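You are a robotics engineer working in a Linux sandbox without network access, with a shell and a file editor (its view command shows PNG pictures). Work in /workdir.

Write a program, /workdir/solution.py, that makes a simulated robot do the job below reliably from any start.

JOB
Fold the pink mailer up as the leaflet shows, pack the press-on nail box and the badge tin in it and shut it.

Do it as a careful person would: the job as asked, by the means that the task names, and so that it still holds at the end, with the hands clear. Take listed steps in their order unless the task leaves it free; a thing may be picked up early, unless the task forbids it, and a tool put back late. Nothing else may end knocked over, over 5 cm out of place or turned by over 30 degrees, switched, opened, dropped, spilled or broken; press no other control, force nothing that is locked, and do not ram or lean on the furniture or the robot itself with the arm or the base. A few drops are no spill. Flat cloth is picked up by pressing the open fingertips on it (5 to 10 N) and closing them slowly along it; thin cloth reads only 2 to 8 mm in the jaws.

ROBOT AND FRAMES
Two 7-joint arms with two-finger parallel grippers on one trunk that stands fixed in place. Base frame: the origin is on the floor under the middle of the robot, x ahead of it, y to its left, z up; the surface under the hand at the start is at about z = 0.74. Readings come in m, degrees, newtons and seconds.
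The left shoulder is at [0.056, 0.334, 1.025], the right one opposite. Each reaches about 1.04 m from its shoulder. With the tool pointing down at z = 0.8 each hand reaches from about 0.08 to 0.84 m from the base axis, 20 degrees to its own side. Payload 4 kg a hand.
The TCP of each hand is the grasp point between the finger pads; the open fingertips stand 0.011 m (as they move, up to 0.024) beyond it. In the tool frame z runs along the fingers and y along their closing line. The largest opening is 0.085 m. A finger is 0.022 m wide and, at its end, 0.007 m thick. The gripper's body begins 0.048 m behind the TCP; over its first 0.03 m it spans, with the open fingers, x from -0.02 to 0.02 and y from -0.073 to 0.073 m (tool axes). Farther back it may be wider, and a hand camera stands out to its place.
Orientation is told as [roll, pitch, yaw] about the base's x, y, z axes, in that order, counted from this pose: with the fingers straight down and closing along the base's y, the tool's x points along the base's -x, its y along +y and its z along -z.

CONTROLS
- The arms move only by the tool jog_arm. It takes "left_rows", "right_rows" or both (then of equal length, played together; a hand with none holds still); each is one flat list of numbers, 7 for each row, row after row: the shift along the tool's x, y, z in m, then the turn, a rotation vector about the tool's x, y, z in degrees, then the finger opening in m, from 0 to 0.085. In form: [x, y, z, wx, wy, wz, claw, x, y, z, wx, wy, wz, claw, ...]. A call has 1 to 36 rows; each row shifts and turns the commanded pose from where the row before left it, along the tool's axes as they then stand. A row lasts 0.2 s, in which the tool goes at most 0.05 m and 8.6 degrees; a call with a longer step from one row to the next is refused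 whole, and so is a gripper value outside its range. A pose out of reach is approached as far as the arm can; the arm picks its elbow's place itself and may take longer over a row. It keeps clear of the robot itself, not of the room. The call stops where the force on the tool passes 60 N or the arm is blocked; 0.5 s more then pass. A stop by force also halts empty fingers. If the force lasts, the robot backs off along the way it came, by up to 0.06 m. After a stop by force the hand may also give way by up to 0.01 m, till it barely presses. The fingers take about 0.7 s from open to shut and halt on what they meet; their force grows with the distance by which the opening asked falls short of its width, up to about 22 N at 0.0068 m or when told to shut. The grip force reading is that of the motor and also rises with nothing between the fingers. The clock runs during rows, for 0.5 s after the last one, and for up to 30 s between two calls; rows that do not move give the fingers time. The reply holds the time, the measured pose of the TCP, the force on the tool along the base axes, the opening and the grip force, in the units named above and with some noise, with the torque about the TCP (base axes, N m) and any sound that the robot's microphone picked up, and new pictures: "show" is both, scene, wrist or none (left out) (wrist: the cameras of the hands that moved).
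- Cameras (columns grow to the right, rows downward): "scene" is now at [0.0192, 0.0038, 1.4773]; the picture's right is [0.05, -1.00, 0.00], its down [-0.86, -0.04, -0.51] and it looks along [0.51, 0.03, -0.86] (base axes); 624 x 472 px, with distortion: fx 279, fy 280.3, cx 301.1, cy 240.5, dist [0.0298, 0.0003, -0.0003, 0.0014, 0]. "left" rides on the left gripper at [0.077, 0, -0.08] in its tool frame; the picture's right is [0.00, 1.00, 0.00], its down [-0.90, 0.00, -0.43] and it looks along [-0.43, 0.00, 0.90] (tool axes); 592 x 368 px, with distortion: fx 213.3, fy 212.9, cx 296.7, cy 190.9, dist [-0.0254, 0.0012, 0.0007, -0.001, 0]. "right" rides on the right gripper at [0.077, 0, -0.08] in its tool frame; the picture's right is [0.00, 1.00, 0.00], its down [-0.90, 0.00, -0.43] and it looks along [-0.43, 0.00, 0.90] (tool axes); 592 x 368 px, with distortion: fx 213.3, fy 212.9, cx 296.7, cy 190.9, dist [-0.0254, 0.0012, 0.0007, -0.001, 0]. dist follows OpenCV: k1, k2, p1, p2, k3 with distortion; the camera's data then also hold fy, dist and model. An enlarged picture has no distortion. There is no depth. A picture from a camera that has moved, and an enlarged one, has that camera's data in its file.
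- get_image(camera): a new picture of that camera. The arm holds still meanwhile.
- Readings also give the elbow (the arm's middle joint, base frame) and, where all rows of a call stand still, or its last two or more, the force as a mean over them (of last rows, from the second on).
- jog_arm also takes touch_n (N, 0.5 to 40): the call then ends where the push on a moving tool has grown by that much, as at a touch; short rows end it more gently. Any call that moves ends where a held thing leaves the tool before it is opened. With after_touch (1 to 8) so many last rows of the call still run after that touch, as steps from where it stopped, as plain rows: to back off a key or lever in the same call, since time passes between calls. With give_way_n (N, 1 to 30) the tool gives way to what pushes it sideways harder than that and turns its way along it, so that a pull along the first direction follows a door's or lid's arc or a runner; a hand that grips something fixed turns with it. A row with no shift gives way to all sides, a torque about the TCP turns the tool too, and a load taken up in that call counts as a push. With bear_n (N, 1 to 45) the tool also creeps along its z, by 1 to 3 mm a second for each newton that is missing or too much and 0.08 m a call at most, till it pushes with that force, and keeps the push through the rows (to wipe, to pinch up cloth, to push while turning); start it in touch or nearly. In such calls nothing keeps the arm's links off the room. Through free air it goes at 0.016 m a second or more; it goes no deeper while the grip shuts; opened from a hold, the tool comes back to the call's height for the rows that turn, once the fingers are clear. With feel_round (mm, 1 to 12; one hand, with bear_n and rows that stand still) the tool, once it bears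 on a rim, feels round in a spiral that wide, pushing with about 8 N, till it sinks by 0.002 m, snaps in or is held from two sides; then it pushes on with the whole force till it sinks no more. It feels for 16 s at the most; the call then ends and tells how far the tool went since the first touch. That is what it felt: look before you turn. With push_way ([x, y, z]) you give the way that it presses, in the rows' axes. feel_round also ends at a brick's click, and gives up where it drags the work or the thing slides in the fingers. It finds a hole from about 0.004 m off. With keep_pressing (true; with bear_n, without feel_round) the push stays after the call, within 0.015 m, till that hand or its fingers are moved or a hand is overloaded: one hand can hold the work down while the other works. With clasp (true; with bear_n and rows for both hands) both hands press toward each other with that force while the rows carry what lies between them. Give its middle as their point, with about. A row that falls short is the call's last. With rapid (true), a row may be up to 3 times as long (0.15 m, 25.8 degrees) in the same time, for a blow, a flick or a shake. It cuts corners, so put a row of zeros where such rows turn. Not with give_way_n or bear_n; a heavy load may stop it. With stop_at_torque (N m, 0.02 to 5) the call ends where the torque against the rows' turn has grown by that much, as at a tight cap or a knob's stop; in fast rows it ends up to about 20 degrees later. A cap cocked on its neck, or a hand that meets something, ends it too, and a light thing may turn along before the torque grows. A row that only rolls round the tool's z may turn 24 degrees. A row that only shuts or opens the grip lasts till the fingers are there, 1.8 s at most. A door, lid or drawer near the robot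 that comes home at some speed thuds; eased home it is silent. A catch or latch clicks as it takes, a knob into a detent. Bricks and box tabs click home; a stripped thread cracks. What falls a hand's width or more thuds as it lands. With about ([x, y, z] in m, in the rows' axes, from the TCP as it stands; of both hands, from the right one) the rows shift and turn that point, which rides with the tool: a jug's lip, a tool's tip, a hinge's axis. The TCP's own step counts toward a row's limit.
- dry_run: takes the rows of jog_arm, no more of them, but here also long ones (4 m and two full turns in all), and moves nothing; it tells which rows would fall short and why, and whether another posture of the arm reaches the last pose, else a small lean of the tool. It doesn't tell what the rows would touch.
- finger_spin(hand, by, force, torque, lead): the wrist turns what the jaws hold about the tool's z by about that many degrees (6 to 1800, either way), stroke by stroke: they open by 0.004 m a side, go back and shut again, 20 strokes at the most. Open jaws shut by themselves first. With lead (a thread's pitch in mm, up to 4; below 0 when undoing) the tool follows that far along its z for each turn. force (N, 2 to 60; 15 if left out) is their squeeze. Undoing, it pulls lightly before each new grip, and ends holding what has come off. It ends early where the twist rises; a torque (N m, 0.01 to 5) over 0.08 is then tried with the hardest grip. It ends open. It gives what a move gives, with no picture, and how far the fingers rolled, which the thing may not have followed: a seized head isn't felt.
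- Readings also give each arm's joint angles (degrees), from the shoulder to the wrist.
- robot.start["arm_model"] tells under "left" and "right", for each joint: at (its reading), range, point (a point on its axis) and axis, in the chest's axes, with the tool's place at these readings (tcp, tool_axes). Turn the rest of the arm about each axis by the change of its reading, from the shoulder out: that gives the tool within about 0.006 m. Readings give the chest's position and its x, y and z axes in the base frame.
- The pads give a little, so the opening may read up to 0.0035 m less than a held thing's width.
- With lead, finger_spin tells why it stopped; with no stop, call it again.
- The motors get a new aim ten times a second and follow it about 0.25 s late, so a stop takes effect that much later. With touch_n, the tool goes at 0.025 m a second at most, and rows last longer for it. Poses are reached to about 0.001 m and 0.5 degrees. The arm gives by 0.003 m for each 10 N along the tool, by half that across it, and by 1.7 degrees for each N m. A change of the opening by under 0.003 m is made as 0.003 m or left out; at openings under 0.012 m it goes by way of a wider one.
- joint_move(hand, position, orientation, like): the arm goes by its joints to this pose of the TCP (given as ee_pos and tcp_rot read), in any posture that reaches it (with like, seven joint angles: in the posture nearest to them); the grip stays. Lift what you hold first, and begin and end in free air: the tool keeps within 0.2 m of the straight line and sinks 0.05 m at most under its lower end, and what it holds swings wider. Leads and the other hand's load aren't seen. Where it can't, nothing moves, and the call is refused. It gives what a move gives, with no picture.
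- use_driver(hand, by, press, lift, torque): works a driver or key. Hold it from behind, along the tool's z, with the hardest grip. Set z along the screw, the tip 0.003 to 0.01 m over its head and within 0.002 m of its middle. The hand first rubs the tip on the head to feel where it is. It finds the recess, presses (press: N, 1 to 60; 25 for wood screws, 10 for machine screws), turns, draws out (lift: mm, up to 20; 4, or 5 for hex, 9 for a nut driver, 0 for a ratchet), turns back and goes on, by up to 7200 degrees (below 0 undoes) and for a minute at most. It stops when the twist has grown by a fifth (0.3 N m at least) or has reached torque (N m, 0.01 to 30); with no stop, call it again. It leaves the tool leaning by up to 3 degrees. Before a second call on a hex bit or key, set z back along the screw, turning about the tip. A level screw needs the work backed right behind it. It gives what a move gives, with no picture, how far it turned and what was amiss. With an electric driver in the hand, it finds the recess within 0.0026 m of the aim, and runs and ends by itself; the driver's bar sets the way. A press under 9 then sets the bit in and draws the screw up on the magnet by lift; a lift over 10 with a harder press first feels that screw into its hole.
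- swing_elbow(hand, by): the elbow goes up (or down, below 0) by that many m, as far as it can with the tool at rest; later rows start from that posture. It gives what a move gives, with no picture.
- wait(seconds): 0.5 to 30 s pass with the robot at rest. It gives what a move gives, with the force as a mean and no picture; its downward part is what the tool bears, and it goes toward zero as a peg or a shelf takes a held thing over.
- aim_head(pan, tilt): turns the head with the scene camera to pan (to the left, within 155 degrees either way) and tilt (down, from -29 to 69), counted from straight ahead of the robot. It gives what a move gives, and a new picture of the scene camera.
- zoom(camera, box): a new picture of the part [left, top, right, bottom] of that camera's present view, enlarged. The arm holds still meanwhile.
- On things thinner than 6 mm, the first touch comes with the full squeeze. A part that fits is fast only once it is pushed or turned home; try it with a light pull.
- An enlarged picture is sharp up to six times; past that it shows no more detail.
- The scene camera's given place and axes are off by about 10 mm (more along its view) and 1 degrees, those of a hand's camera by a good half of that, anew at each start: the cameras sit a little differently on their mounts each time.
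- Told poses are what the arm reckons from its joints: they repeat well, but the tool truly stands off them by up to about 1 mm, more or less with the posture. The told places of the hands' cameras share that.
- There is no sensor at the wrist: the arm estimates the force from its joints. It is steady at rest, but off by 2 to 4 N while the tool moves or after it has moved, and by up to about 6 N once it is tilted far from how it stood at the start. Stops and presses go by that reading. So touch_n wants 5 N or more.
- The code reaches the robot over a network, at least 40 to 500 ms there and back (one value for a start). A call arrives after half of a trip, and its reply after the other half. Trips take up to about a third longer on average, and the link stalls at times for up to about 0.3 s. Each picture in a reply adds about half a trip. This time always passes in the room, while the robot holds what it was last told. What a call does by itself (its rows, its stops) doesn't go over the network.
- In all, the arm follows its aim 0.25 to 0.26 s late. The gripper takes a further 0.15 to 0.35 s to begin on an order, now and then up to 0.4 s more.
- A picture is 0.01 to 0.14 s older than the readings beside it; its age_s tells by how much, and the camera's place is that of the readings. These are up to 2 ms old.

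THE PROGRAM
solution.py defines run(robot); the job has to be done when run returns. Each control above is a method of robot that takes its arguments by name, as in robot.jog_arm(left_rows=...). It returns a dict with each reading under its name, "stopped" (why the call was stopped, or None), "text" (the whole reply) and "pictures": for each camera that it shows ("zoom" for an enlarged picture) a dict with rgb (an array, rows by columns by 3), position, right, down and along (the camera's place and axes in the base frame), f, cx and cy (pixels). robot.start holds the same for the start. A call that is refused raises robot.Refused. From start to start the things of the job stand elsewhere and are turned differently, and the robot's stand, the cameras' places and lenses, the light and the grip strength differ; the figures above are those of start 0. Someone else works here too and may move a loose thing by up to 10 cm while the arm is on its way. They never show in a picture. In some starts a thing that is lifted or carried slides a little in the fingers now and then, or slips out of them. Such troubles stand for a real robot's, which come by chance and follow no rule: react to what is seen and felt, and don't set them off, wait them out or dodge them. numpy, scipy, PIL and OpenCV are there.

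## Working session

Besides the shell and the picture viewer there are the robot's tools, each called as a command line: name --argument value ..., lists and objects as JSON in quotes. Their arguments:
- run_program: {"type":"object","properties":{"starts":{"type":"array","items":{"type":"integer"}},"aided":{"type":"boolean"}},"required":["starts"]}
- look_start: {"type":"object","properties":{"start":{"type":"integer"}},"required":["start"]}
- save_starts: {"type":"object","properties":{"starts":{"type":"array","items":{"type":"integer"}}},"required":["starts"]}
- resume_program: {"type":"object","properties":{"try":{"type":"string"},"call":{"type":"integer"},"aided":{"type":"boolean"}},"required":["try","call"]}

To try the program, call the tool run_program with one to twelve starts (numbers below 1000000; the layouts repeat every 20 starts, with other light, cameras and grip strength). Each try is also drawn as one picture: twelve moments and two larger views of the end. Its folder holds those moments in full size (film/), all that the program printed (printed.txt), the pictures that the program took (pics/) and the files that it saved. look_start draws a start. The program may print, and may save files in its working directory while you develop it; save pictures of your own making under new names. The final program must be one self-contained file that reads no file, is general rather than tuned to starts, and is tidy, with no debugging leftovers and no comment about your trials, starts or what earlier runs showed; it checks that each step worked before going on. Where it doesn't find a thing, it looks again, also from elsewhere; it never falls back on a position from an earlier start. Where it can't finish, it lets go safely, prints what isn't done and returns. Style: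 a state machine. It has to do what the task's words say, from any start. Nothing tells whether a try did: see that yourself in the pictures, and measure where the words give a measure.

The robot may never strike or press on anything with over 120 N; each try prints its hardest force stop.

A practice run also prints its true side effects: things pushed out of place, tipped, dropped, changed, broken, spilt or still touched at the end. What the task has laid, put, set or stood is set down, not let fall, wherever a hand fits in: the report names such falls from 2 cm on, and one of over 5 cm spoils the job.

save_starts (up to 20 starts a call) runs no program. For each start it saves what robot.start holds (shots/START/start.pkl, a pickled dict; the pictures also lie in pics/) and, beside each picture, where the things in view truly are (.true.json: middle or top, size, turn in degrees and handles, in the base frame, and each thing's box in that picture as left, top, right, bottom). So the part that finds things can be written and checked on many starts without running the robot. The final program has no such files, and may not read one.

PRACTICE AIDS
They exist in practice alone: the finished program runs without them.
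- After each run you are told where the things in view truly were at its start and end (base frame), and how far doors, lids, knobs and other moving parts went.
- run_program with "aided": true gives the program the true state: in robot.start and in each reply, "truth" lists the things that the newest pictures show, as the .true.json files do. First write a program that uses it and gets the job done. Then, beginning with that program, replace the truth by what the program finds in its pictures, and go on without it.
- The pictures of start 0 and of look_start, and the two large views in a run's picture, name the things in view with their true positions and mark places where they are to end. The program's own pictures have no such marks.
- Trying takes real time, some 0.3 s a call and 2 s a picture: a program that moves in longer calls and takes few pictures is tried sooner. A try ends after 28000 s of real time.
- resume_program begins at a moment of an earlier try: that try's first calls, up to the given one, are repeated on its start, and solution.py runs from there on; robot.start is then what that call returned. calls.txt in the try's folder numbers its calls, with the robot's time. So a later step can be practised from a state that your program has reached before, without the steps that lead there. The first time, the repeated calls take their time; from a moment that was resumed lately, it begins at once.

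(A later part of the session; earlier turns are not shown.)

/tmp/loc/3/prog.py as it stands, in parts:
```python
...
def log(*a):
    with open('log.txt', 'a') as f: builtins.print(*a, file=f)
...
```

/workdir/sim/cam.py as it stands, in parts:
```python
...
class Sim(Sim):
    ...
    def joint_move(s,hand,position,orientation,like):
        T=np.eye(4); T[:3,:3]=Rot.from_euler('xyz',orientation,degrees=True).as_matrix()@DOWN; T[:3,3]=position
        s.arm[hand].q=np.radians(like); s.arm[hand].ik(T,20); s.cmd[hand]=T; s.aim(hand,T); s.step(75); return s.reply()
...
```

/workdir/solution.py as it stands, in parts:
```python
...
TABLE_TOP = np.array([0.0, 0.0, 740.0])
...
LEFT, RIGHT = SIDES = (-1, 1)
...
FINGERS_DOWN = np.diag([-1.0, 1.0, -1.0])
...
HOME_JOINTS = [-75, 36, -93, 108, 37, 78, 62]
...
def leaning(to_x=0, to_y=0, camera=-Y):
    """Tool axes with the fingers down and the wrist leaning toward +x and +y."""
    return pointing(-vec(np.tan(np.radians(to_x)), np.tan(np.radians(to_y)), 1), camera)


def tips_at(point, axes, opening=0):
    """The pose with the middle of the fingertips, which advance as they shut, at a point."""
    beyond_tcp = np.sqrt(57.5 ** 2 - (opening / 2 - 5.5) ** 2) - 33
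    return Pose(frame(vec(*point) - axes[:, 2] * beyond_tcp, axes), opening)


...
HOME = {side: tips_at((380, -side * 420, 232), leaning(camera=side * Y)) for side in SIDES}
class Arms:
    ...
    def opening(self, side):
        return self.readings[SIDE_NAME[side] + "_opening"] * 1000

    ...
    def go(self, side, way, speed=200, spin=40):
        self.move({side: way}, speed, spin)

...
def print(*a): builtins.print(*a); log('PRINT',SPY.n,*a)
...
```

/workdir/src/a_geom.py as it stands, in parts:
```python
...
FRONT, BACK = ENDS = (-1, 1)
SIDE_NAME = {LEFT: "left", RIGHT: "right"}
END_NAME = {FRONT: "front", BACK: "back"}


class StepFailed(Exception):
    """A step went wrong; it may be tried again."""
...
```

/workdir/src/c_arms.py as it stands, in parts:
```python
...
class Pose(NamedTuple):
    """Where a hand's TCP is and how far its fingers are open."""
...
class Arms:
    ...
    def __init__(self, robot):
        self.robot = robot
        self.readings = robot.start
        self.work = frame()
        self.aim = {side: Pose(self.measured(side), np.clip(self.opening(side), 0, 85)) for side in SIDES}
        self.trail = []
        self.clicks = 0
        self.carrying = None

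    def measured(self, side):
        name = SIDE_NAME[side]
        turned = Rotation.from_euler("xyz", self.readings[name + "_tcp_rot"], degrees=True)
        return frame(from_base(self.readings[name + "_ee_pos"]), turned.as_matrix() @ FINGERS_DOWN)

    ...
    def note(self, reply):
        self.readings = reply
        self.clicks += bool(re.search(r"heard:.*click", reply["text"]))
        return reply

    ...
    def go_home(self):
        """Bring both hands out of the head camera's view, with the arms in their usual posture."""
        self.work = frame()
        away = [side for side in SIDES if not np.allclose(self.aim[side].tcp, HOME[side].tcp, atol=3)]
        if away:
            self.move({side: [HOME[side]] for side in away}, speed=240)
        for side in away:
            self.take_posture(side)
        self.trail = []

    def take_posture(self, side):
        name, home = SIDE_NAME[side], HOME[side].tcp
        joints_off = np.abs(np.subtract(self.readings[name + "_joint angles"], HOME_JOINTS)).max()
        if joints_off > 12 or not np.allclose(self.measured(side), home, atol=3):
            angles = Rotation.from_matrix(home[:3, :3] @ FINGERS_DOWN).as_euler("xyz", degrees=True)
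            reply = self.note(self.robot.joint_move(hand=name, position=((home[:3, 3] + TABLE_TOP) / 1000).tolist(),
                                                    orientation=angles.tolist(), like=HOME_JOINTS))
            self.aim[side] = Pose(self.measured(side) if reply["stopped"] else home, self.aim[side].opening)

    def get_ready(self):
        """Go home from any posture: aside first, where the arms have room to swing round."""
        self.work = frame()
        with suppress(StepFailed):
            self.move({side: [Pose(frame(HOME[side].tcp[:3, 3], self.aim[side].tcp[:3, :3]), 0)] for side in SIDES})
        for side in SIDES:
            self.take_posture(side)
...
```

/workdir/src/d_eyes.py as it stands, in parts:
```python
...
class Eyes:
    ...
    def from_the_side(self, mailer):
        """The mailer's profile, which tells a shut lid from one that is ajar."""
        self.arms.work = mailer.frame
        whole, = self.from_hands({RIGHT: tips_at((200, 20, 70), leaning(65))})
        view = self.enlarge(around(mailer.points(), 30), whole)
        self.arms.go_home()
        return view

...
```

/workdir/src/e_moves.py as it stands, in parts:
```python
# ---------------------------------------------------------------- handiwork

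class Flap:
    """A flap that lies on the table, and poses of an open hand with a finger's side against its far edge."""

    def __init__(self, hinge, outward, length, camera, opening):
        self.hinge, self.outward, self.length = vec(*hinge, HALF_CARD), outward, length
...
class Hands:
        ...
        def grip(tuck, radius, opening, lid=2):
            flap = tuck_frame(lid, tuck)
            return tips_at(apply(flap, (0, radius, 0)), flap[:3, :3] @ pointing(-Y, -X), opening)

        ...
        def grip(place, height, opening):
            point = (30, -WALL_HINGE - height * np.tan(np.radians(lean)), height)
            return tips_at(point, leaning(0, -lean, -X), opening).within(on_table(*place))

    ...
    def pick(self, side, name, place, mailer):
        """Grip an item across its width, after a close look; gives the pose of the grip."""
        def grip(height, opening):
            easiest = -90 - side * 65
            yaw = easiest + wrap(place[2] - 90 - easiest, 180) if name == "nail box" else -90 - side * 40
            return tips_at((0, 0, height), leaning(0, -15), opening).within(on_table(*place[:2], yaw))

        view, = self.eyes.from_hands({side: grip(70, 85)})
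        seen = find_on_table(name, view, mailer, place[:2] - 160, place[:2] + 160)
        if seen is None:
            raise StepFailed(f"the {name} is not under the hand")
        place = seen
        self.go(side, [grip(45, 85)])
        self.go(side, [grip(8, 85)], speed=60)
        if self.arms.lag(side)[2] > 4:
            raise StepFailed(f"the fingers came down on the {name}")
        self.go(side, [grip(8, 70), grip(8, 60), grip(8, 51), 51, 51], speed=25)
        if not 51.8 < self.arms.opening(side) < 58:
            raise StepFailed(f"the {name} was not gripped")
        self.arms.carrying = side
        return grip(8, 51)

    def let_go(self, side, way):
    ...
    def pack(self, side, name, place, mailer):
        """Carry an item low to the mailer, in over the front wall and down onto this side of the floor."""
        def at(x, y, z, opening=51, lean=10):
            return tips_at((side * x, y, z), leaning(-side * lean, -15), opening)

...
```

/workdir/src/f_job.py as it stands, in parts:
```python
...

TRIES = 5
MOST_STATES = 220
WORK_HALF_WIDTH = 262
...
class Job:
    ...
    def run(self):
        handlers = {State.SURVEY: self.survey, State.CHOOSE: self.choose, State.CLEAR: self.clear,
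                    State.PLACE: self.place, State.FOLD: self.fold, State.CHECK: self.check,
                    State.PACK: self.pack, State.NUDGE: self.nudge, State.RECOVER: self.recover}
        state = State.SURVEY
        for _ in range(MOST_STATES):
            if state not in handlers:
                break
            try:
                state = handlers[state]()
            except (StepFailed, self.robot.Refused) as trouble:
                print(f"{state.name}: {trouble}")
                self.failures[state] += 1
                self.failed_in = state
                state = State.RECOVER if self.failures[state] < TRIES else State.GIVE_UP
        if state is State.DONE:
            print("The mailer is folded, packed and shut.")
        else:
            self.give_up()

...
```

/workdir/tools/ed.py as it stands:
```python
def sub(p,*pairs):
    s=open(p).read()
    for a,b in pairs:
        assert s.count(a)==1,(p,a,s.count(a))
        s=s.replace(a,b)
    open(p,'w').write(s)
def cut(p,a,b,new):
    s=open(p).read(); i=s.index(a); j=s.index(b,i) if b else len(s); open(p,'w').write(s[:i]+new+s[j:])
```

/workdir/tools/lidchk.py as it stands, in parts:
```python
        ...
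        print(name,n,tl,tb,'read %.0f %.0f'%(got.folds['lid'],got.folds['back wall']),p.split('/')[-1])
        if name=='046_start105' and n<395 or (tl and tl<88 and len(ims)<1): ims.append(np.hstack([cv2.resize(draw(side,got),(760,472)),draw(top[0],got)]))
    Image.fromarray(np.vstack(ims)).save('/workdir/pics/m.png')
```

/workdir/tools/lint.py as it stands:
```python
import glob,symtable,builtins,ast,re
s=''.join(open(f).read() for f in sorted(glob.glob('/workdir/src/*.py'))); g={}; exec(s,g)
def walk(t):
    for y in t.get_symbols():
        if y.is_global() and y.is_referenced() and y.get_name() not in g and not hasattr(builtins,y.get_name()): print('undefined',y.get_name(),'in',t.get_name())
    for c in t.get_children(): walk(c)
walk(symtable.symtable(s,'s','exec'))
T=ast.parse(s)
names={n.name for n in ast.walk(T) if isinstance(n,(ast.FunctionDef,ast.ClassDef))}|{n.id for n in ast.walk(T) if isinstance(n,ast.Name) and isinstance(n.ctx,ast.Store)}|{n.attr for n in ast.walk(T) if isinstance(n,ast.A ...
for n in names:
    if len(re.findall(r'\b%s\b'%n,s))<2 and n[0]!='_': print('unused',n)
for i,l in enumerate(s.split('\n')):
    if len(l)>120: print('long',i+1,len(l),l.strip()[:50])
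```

View /workdir/pics/m.png

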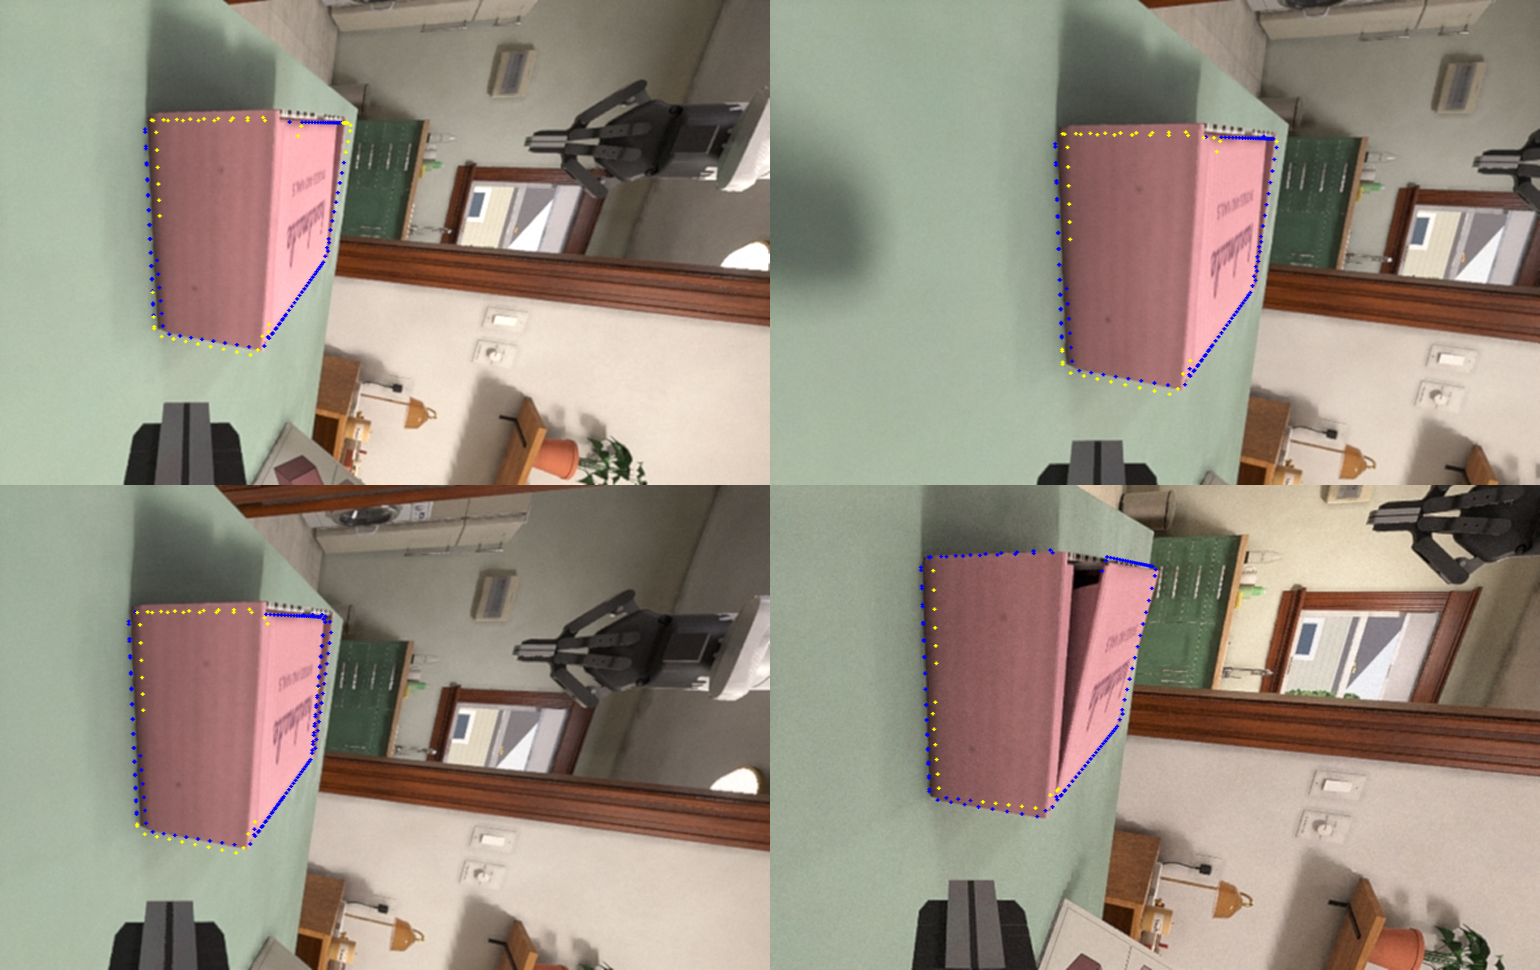

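```bash
cd /workdir && sed -i 's/,draw(top\[0\],got)\]/,cv2.resize(draw(top[0],got),(624,472))]/' tools/lidchk.py && python tools/lidchk.py | tail -12
```

```text
046_start102 373 91.4 91.3 read 86 92 422_zoom.png
046_start104 368 91.4 91.3 read 86 92 417_zoom.png
046_start105 390 91.4 91.2 read 79 93 441_zoom.png
046_start105 397 91.4 91.2 read 86 93 448_zoom.png
046_start105 414 91.4 91.2 read 86 93 466_zoom.png
046_start106 348 91.4 91.3 read 86 92 396_zoom.png
046_start108 372 91.4 91.3 read 86 92 421_zoom.png
046_start109 438 91.4 91.2 read 86 92 492_zoom.png
046_start113 393 91.4 91.2 read 85 92 445_zoom.png
046_start115 380 91.4 91.2 read 87 92 428_zoom.png
046_start116 423 91.4 91.2 read 87 92 476_zoom.png
046_start117 388 91.4 91.2 read 86 92 439_zoom.png
```

View /workdir/pics/m.png

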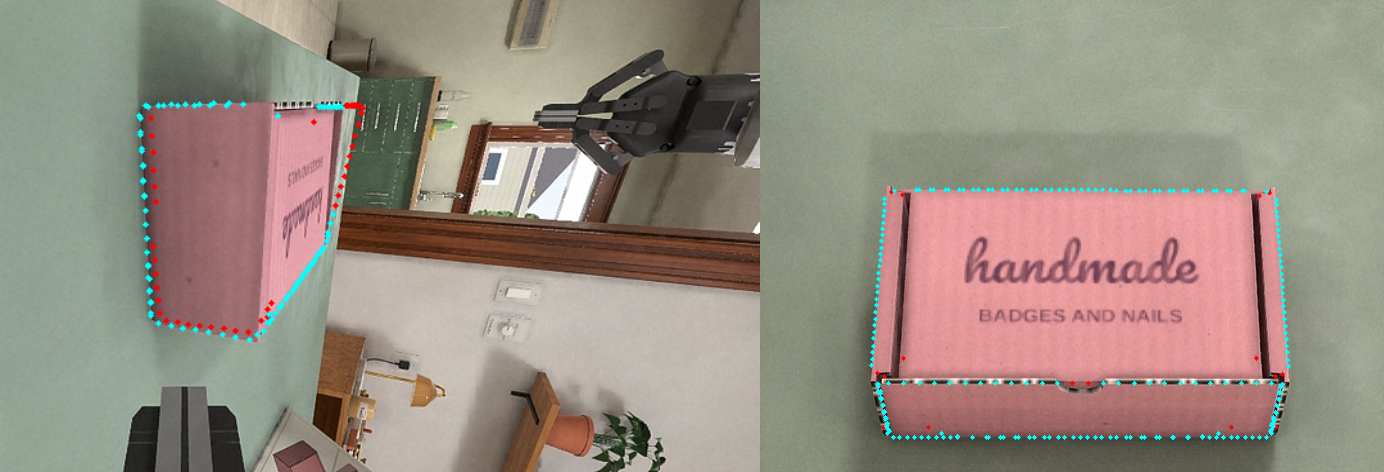

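```bash
cd /workdir && python - <<'E'
exec(open('tools/ed.py').read())
sub('src/d_eyes.py',("tips_at((200, 20, 70), leaning(65))","tips_at((200, 20, 110), leaning(62))"))
E
cat src/*.py > solution.py; cat >> solution.py <<'E'

def run(robot):
    home = HOME[LEFT].tcp
    angles = Rotation.from_matrix(home[:3, :3] @ FINGERS_DOWN).as_euler("xyz", degrees=True)
    def jm(dz=0, dy=0):
        try:
            r = robot.joint_move(hand='left', position=((home[:3, 3] + TABLE_TOP + [0,dy,dz]) / 1000).tolist(), orientation=angles.tolist(), like=HOME_JOINTS)
            print('ok', r['t'], r['left_joint angles']); return True
        except robot.Refused as e:
            print('refused', e)
    print(robot.start['left_joint angles'])
    if jm() or jm() or jm(): return
    for k in range(3):
        r = robot.swing_elbow(hand='left', by=-0.04); print('swing', r['t'], r['left_joint angles'], r['left_ee_pos'], r['text'][-200:])
        if jm(): return
E
```

```text
(no output)
```

resume_program --try "046_start109" --call 195

```text
start 109: the program ran to its end; ended at 449 s after 2 calls; force stops 0; side effects: none; picture: runs/047_start109/film.png
truly, at the start (base frame, m): pink mailer middle [0.48, 0.105, 0.742], turned 35.0 degrees; press-on nail box middle [0.455, 0.484, 0.749], turned 141.0 degrees; pink mailer inside top [0.478, 0.108, 0.743], turned 35.0 degrees; badge tin middle [0.478, -0.195, 0.749], turned -109.0 degrees; pink mailer left front ear middle [0.433, -0.024, 0.742], turned to -0.0 degrees (shut 90.0, open 0.0); pink mailer front wall middle [0.526, 0.039, 0.742], turned to 0.0 degrees (shut 90.0, open 0.0); pink mailer left outer wall middle [0.38, 0.035, 0.742], turned to -0.0 degrees (shut 90.0, open 0.0); pink mailer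 right front ear middle [0.618, 0.104, 0.742], turned to -0.0 degrees (shut 90.0, open 0.0); pink mailer right lid wing middle [0.474, 0.295, 0.742], turned to -0.0 degrees (shut 90.0, open 0.0); pink mailer left wall top middle [0.353, 0.017, 0.742], turned to 0.0 degrees (shut 90.0, open 0.0); pink mailer left inner wall middle [0.327, -0.001, 0.742], turned to 0.0 degrees (shut 90.0, open 0.0); pink mailer right back ear middle [0.527, 0.234, 0.742], turned to -0.0 degrees (shut 90.0, open 0.0); pink mailer tuck flap middle [0.346, 0.298, 0.741], turned to 0.0 degrees (shut 90.0, open 0.0); pink mailer lid middle [0.389, 0.236, 0.742], turned to 0.0 degrees (shut 90.0, open 0.0); pink mailer right outer wall middle [0.581, 0.175, 0.742], turned to -0.0 degrees (shut 90.0, open 0.0); pink mailer left back ear middle [0.343, 0.106, 0.742], turned to 0.0 degrees (shut 90.0, open 0.0)
truly, at the end (base frame, m): pink mailer middle [0.442, 0.001, 0.741], turned -90.0 degrees; press-on nail box middle [0.455, 0.484, 0.749], turned 141.0 degrees; pink mailer inside top [0.446, 0.001, 0.743], turned -90.0 degrees; badge tin middle [0.479, -0.318, 0.749], turned -109.0 degrees; pink mailer right inner wall middle [0.442, -0.186, 0.742], turned to -0.0 degrees (shut 90.0, open 0.0); pink mailer left inner wall middle [0.443, 0.187, 0.742], turned to -0.0 degrees (shut 90.0, open 0.0); pink mailer right wall top middle [0.442, -0.154, 0.742], turned to 0.4 degrees (shut 90.0, open 0.0); pink mailer left wall top middle [0.443, 0.155, 0.742], turned to 0.0 degrees (shut 90.0, open 0.0); pink mailer right lid wing middle [0.52, -0.103, 0.846], turned to 0.2 degrees (shut 90.0, open 0.0); pink mailer left lid wing middle [0.521, 0.103, 0.846], turned to 0.2 degrees (shut 90.0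, open 0.0); pink mailer right front ear middle [0.38, -0.111, 0.768], turned to -13.7 degrees (shut 90.0, open 0.0); pink mailer right outer wall middle [0.442, -0.122, 0.742], turned to 0.0 degrees (shut 90.0, open 0.0); pink mailer left outer wall middle [0.443, 0.123, 0.742], turned to 0.0 degrees (shut 90.0, open 0.0); pink mailer left front ear middle [0.408, 0.091, 0.773], turned to 89.0 degrees (shut 90.0, open 0.0); pink mailer right back ear middle [0.503, -0.112, 0.767], turned to -8.3 degrees (shut 90.0, open 0.0); pink mailer left back ear middle [0.479, 0.091, 0.774], turned to 89.5 degrees (shut 90.0, open 0.0)
truly, parts that move: pink mailer left front ear turns from 90 (shut) to 0 (open) degrees: -0 at the start, -30.8 to 153.5 on the way, 89 at the end; pink mailer front wall turns from 90 (shut) to 0 (open) degrees: 0 at the start, 0 to 147.6 on the way, 80.1 at the end; pink mailer left outer wall turns from 90 (shut) to 0 (open) degrees: -0 at the start, -0 to 0.3 on the way, 0 at the end; pink mailer right front ear turns from 90 (shut) to 0 (open) degrees: -0 at the start, -30.8 to 0.1 on the way, -13.7 at the end; pink mailer right lid wing turns from 90 (shut) to 0 (open) degrees: -0 at the start, -0 to 0.2 on the way, 0.2 at the end; pink mailer left wall top turns from 90 (shut) to 0 (open) degrees: 0 at the start, 0 to 0.1 on the way, 0 at the end; pink mailer left inner wall turns from 90 (shut) to 0 (open) degrees: 0 at the start, 0 to 0 on the way, -0 at the end; pink mailer right back ear turns from 90 (shut) to 0 (open) degrees: -0 at the start, -22.5 to 0.3 on the way, -8.3 at the end
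[17.0, 7.0, 37.1, 110.0, 175.1, -64.4, -67.8]
refused it found no way there; nothing moved
ok 448.9 [-75.6, 35.3, -92.3, 107.5, 36.1, 77.0, 63.7]
```

```bash
cd /workdir && python - <<'E'
exec(open('tools/ed.py').read())
sub('src/c_arms.py',("""        for side in away:
            self.take_posture(side)
        self.trail = []
""","""        self.trail = []
        for side in SIDES:
            self.take_posture(side)
"""),("""    def take_posture(self, side):
        name, home = SIDE_NAME[side], HOME[side].tcp
        joints_off = np.abs(np.subtract(self.readings[name + "_joint angles"], HOME_JOINTS)).max()
        if joints_off > 12 or not np.allclose(self.measured(side), home, atol=3):
            angles = Rotation.from_matrix(home[:3, :3] @ FINGERS_DOWN).as_euler("xyz", degrees=True)
            reply = self.note(self.robot.joint_move(hand=name, position=((home[:3, 3] + TABLE_TOP) / 1000).tolist(),
                                                    orientation=angles.tolist(), like=HOME_JOINTS))
            self.aim[side] = Pose(self.measured(side) if reply["stopped"] else home, self.aim[side].opening)
""","""    def take_posture(self, side):
        \"\"\"Bring an arm's joints to where they belong at home; the robot may not find the way at once.\"\"\"
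        name, home = SIDE_NAME[side], HOME[side].tcp
        joints_off = np.abs(np.subtract(self.readings[name + "_joint angles"], HOME_JOINTS)).max()
        if joints_off <= 12 and np.allclose(self.measured(side), home, atol=3):
            return
        position = ((home[:3, 3] + TABLE_TOP) / 1000).tolist()
        angles = Rotation.from_matrix(home[:3, :3] @ FINGERS_DOWN).as_euler("xyz", degrees=True).tolist()
        for _ in range(TRIES):
            with suppress(self.robot.Refused):
                self.note(self.robot.joint_move(hand=name, position=position, orientation=angles, like=HOME_JOINTS))
                self.aim[side] = Pose(self.measured(side) if self.readings["stopped"] else home, self.aim[side].opening)
                return
        raise StepFailed(f"the {name} arm found no way to its usual posture")
"""))
sub('src/f_job.py',("TRIES = 5\n",""),("except (StepFailed, self.robot.Refused) as trouble:","except (StepFailed, ValueError, self.robot.Refused) as trouble:"))
sub('src/a_geom.py',("""END_NAME = {FRONT: "front", BACK: "back"}
""","""END_NAME = {FRONT: "front", BACK: "back"}
TRIES = 5
"""))
E
cat > tools/marg.py <<'E'
import sys,glob,re,json,numpy as np
for d in sorted(sum([glob.glob(f'/workdir/runs/{r}_*') for r in sys.argv[1:]],[])):
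    L=open(d+'/log.txt').read()
    ag=[float(x) for x in re.findall(r' ag (\S+)',L)]
    er=np.array([[float(v) for v in x.split()] for x in re.findall(r'err \[(.*?)\]',L)])
    steps=[(int(m[1]),m[2]) for m in re.finditer(r'^(\d+) ([A-Z]+ [a-z ]*)',L,re.M)]
    F=[]
    for l in open(d+'/calls.jsonl'):
        r=json.loads(l)
        for s in('left','right'):
            if s+'_contact_force' in r: F.append((np.linalg.norm(r[s+'_contact_force']),r['n'],s[0]))
    f=max(F); st=[s for n,s in steps if n<=f[1]][-1]
    print(d[-8:],'ag min %.2f'%min(ag),'err',np.abs(er).max(0),'trackfail',L.count('track failed'),'F %.0f %d%s'%f,st[5:25],'o',re.findall(r' o(\d+\.\d)',L),'lag',[round(max(abs(float(v)) for v in x.split()[:2])) for x in re.findall(r'lag\[(.*?)\]',L) if max(abs(float(v)) for v in x.split()[:2])>2.5], L.count('!!'))
E
python tools/marg.py 044 046
```

```text
_start10 ag min 0.89 err [1.2 2.2 0.8] trackfail 0 F 42 93r raise the lid o ['85.2', '85.2', '53.6', '54.9', '54.9', '53.6'] lag [5, 4, 6, 8] 3
_start11 ag min 0.87 err [1.2 3.3 0.9] trackfail 0 F 42 120r fold the back wall o ['85.1', '85.1', '54.3', '52.4', '52.4'] lag [4, 7, 8, 5] 4
_start12 ag min 0.76 err [1.9 3.  1.1] trackfail 0 F 42 171r fold the back wall o ['85.3', '85.3', '53.2', '54.3', '53.2'] lag [5, 5, 8, 6] 4
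4_start3 ag min 0.86 err [1.5 0.5 0.5] trackfail 0 F 39 165r fold the back wall o ['85.3', '85.3', '53.6', '54.4', '51.1', '52.9'] lag [5, 4, 5, 6] 2
_start34 ag min 0.78 err [1.4 1.9 1.2] trackfail 0 F 38 170r fold the back wall o ['85.3', '85.3', '54.0', '54.0', '53.2'] lag [4, 5, 7, 5] 4
4_start7 ag min 0.91 err [1.2 0.6 0.3] trackfail 0 F 40 84r raise the lid o ['85.2', '85.2', '52.9', '54.4', '52.9'] lag [4, 5, 6, 6] 2
start100 ag min 0.83 err [2.4 0.7 0.5] trackfail 0 F 38 105r fold the back wall o ['85.1', '85.1', '53.3', '54.0', '53.6'] lag [5, 4, 6, 7] 3
start101 ag min 0.88 err [1.4 0.7 0.4] trackfail 0 F 46 73r raise the lid o ['85.3', '85.3', '53.9', '52.4'] lag [6, 4, 6, 6] 2
start102 ag min 0.89 err [0.5 1.4 0.6] trackfail 0 F 41 83r raise the lid o ['85.1', '85.1', '54.0', '54.0', '52.4'] lag [6, 5, 7, 5] 3
start104 ag min 0.76 err [2.2 1.3 1.4] trackfail 0 F 41 106r fold the back wall o ['85.3', '85.3', '52.9', '54.4', '52.9'] lag [3, 5, 6, 5] 2
start105 ag min 0.84 err [1.1 0.9 0.5] trackfail 0 F 39 130r fold the back wall o ['85.2', '85.2', '53.6', '54.4', '53.6'] lag [5, 5, 6, 7] 4
start106 ag min 0.89 err [1.1 3.3 1.2] trackfail 0 F 41 88r fold the back wall o ['85.3', '85.3', '54.3', '52.8'] lag [5, 6, 8, 5] 4
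start108 ag min 0.87 err [1.6 0.5 0.6] trackfail 0 F 39 108r fold the back wall o ['85.3', '85.3', '53.2', '54.0', '53.2'] lag [5, 4, 6, 7] 2
start109 ag min 0.89 err [2.3 1.  0.8] trackfail 0 F 39 133r raise the lid o ['85.1', '85.1', '53.6', '54.5', '53.6'] lag [6, 4, 6, 7] 2
start113 ag min 0.87 err [2.7 0.9 0.7] trackfail 0 F 39 106r fold the back wall o ['85.3', '85.3', '54.5', '54.5', '54.5', '52.8'] lag [6, 3, 6, 6] 4
start115 ag min 0.89 err [1.2 1.6 0.5] trackfail 0 F 37 92r fold the back wall o ['85.0', '85.0', '54.2', '54.2', '52.6'] lag [4, 5, 7, 6] 3
start116 ag min 0.88 err [1.2 1.8 1.1] trackfail 0 F 34 346l fold the right wing o ['85.2', '85.2', '54.0', '53.3'] lag [4, 4, 5, 7] 2
start117 ag min 0.89 err [1.7 0.7 0.5] trackfail 0 F 38 309l fold the right wing o ['85.2', '85.2', '54.4', '54.4', '52.8'] lag [5, 4, 6, 6] 2
```

```bash
cd /workdir && grep -h " ag 0.7\| ag 0.8[0-3]" runs/044_start12/log.txt runs/046_*/log.txt | cut -c1-150; grep -h '!!' runs/046_*/log.txt | grep -v click | cut -c1-170 | sed 's/; the commanded.*//' ; python - <<'E'
import json,glob
for d in sorted(glob.glob('/workdir/runs/04[46]_*')):
    out=[];prev={}
    for l in open(d+'/calls.jsonl'):
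        r=json.loads(l)
        for s in('left','right'):
            o=r.get(s+'_opening')
            if o is None: continue
            if prev.get(s,0)>0.08 and 0.05<o<0.058: out.append((round(o*1000,1),r[s+'_grasp_force']))
            prev[s]=o
            if o==0: g=r[s+'_grasp_force']
    print(d[-3:],g,out)
E
```

```text
  look 437 908.4 [431.4   0.5 272.3] err [ 1.7 -1.8  0.8] FW=89 BW=92 L=84 TF=86 ag 0.76 0.87
  look 369 808.3 [429.3   0.2 -90.9] err [2.  0.2 0. ] FW=89 BW=93 L=86 TF=86 ag 0.83 0.94
  look 370 770.9 [417.8  -2.  -92.6] err [-1.5 -0.  -1.1] FW=89 BW=92 L=86 TF=86 ag 0.76 0.80
   !! 260 576.2 jog_arm stopped in row 7 (right hand): the held thing left the tool
   !! 244 495.5 jog_arm stopped in row 7 (left hand): the held thing left the tool
   !! 265 611.4 jog_arm stopped in row 7 (left hand): the held thing left the tool
   !! 283 650.9 jog_arm stopped in row 7 (right hand): the held thing left the tool
   !! 87 206.2 jog_arm stopped in row 4 (left hand): the held thing left the tool
   !! 224 517.4 jog_arm stopped in row 7 (left hand): the held thing left the tool
   !! 261 626.4 jog_arm stopped in row 7 (right hand): the held thing left the tool
   !! 307 737.0 jog_arm stopped in row 14 (left hand): the held thing left the tool
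   !! 294 598.1 jog_arm stopped in row 7 (left hand): the held thing left the tool
t10 20.8 [(53.6, 17.4), (54.9, 7.8), (54.9, 8.6), (53.6, 17.4)]
t11 29.5 [(54.3, 10.2), (52.4, 35.6), (52.4, 4.5)]
t12 25.7 [(53.2, 18.2), (54.3, 14.5), (53.2, 18.8)]
rt3 18.6 [(53.6, 19.0), (54.4, 9.5), (51.1, 0.0), (52.9, 17.2)]
t34 34.6 [(54.0, 15.0), (54.0, 14.1), (53.2, 20.6)]
rt7 25.8 [(52.9, 18.0), (54.4, 9.3), (52.9, 30.3)]
100 36.2 [(53.3, 17.1), (54.0, 12.2), (53.6, 17.2)]
101 31.0 [(53.9, 11.1), (52.4, 4.1)]
102 32.6 [(54.0, 10.5), (54.0, 9.4), (52.4, 3.1)]
104 34.3 [(52.9, 39.3), (54.4, 11.9), (52.9, 41.2)]
105 28.0 [(53.6, 17.0), (54.4, 11.1), (53.6, 17.4)]
106 25.1 [(54.3, 9.2), (52.8, 30.2)]
108 33.8 [(53.2, 16.9), (54.0, 11.2), (53.2, 16.3)]
109 25.2 [(53.6, 18.3), (54.5, 9.3), (53.6, 18.2)]
113 15.8 [(54.5, 7.8), (54.5, 8.0), (54.5, 7.6), (52.8, 2.3)]
115 22.8 [(54.2, 8.3), (54.2, 7.6), (52.6, 26.9)]
116 24.0 [(54.0, 12.7), (53.3, 17.1)]
117 17.1 [(54.4, 7.9), (54.4, 7.3), (52.8, 3.1)]
```

```bash
cd /workdir && python - <<'E'
exec(open('tools/ed.py').read())
sub('src/e_moves.py',("""        self.go(side, [grip(8, 70), grip(8, 60), grip(8, 51), 51, 51], speed=25)
        if not 51.8 < self.arms.opening(side) < 58:
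            raise StepFailed(f"the {name} was not gripped")
        self.arms.carrying = side
        return grip(8, 51)
""","""        shut = GRIP_OPENING[name]
        self.go(side, [grip(8, 70), grip(8, 60), grip(8, shut), shut, shut], speed=25)
        if not shut + 1.5 < self.arms.opening(side) < 58:
            raise StepFailed(f"the {name} was not gripped")
        self.arms.carrying = side
        return grip(8, shut)
"""),("def at(x, y, z, opening=51, lean=10):","def at(x, y, z, opening=GRIP_OPENING[name], lean=10):"),
("""# ---------------------------------------------------------------- handiwork

""","""# ---------------------------------------------------------------- handiwork

GRIP_OPENING = {"nail box": 51, "badge tin": 49}


"""))
E
python tools/lint.py; cp -r src bak/src_048; cat src/*.py dev/spy.py dev/trace.py > solution.py
```

```text
undefined panel in top
undefined side in top
```

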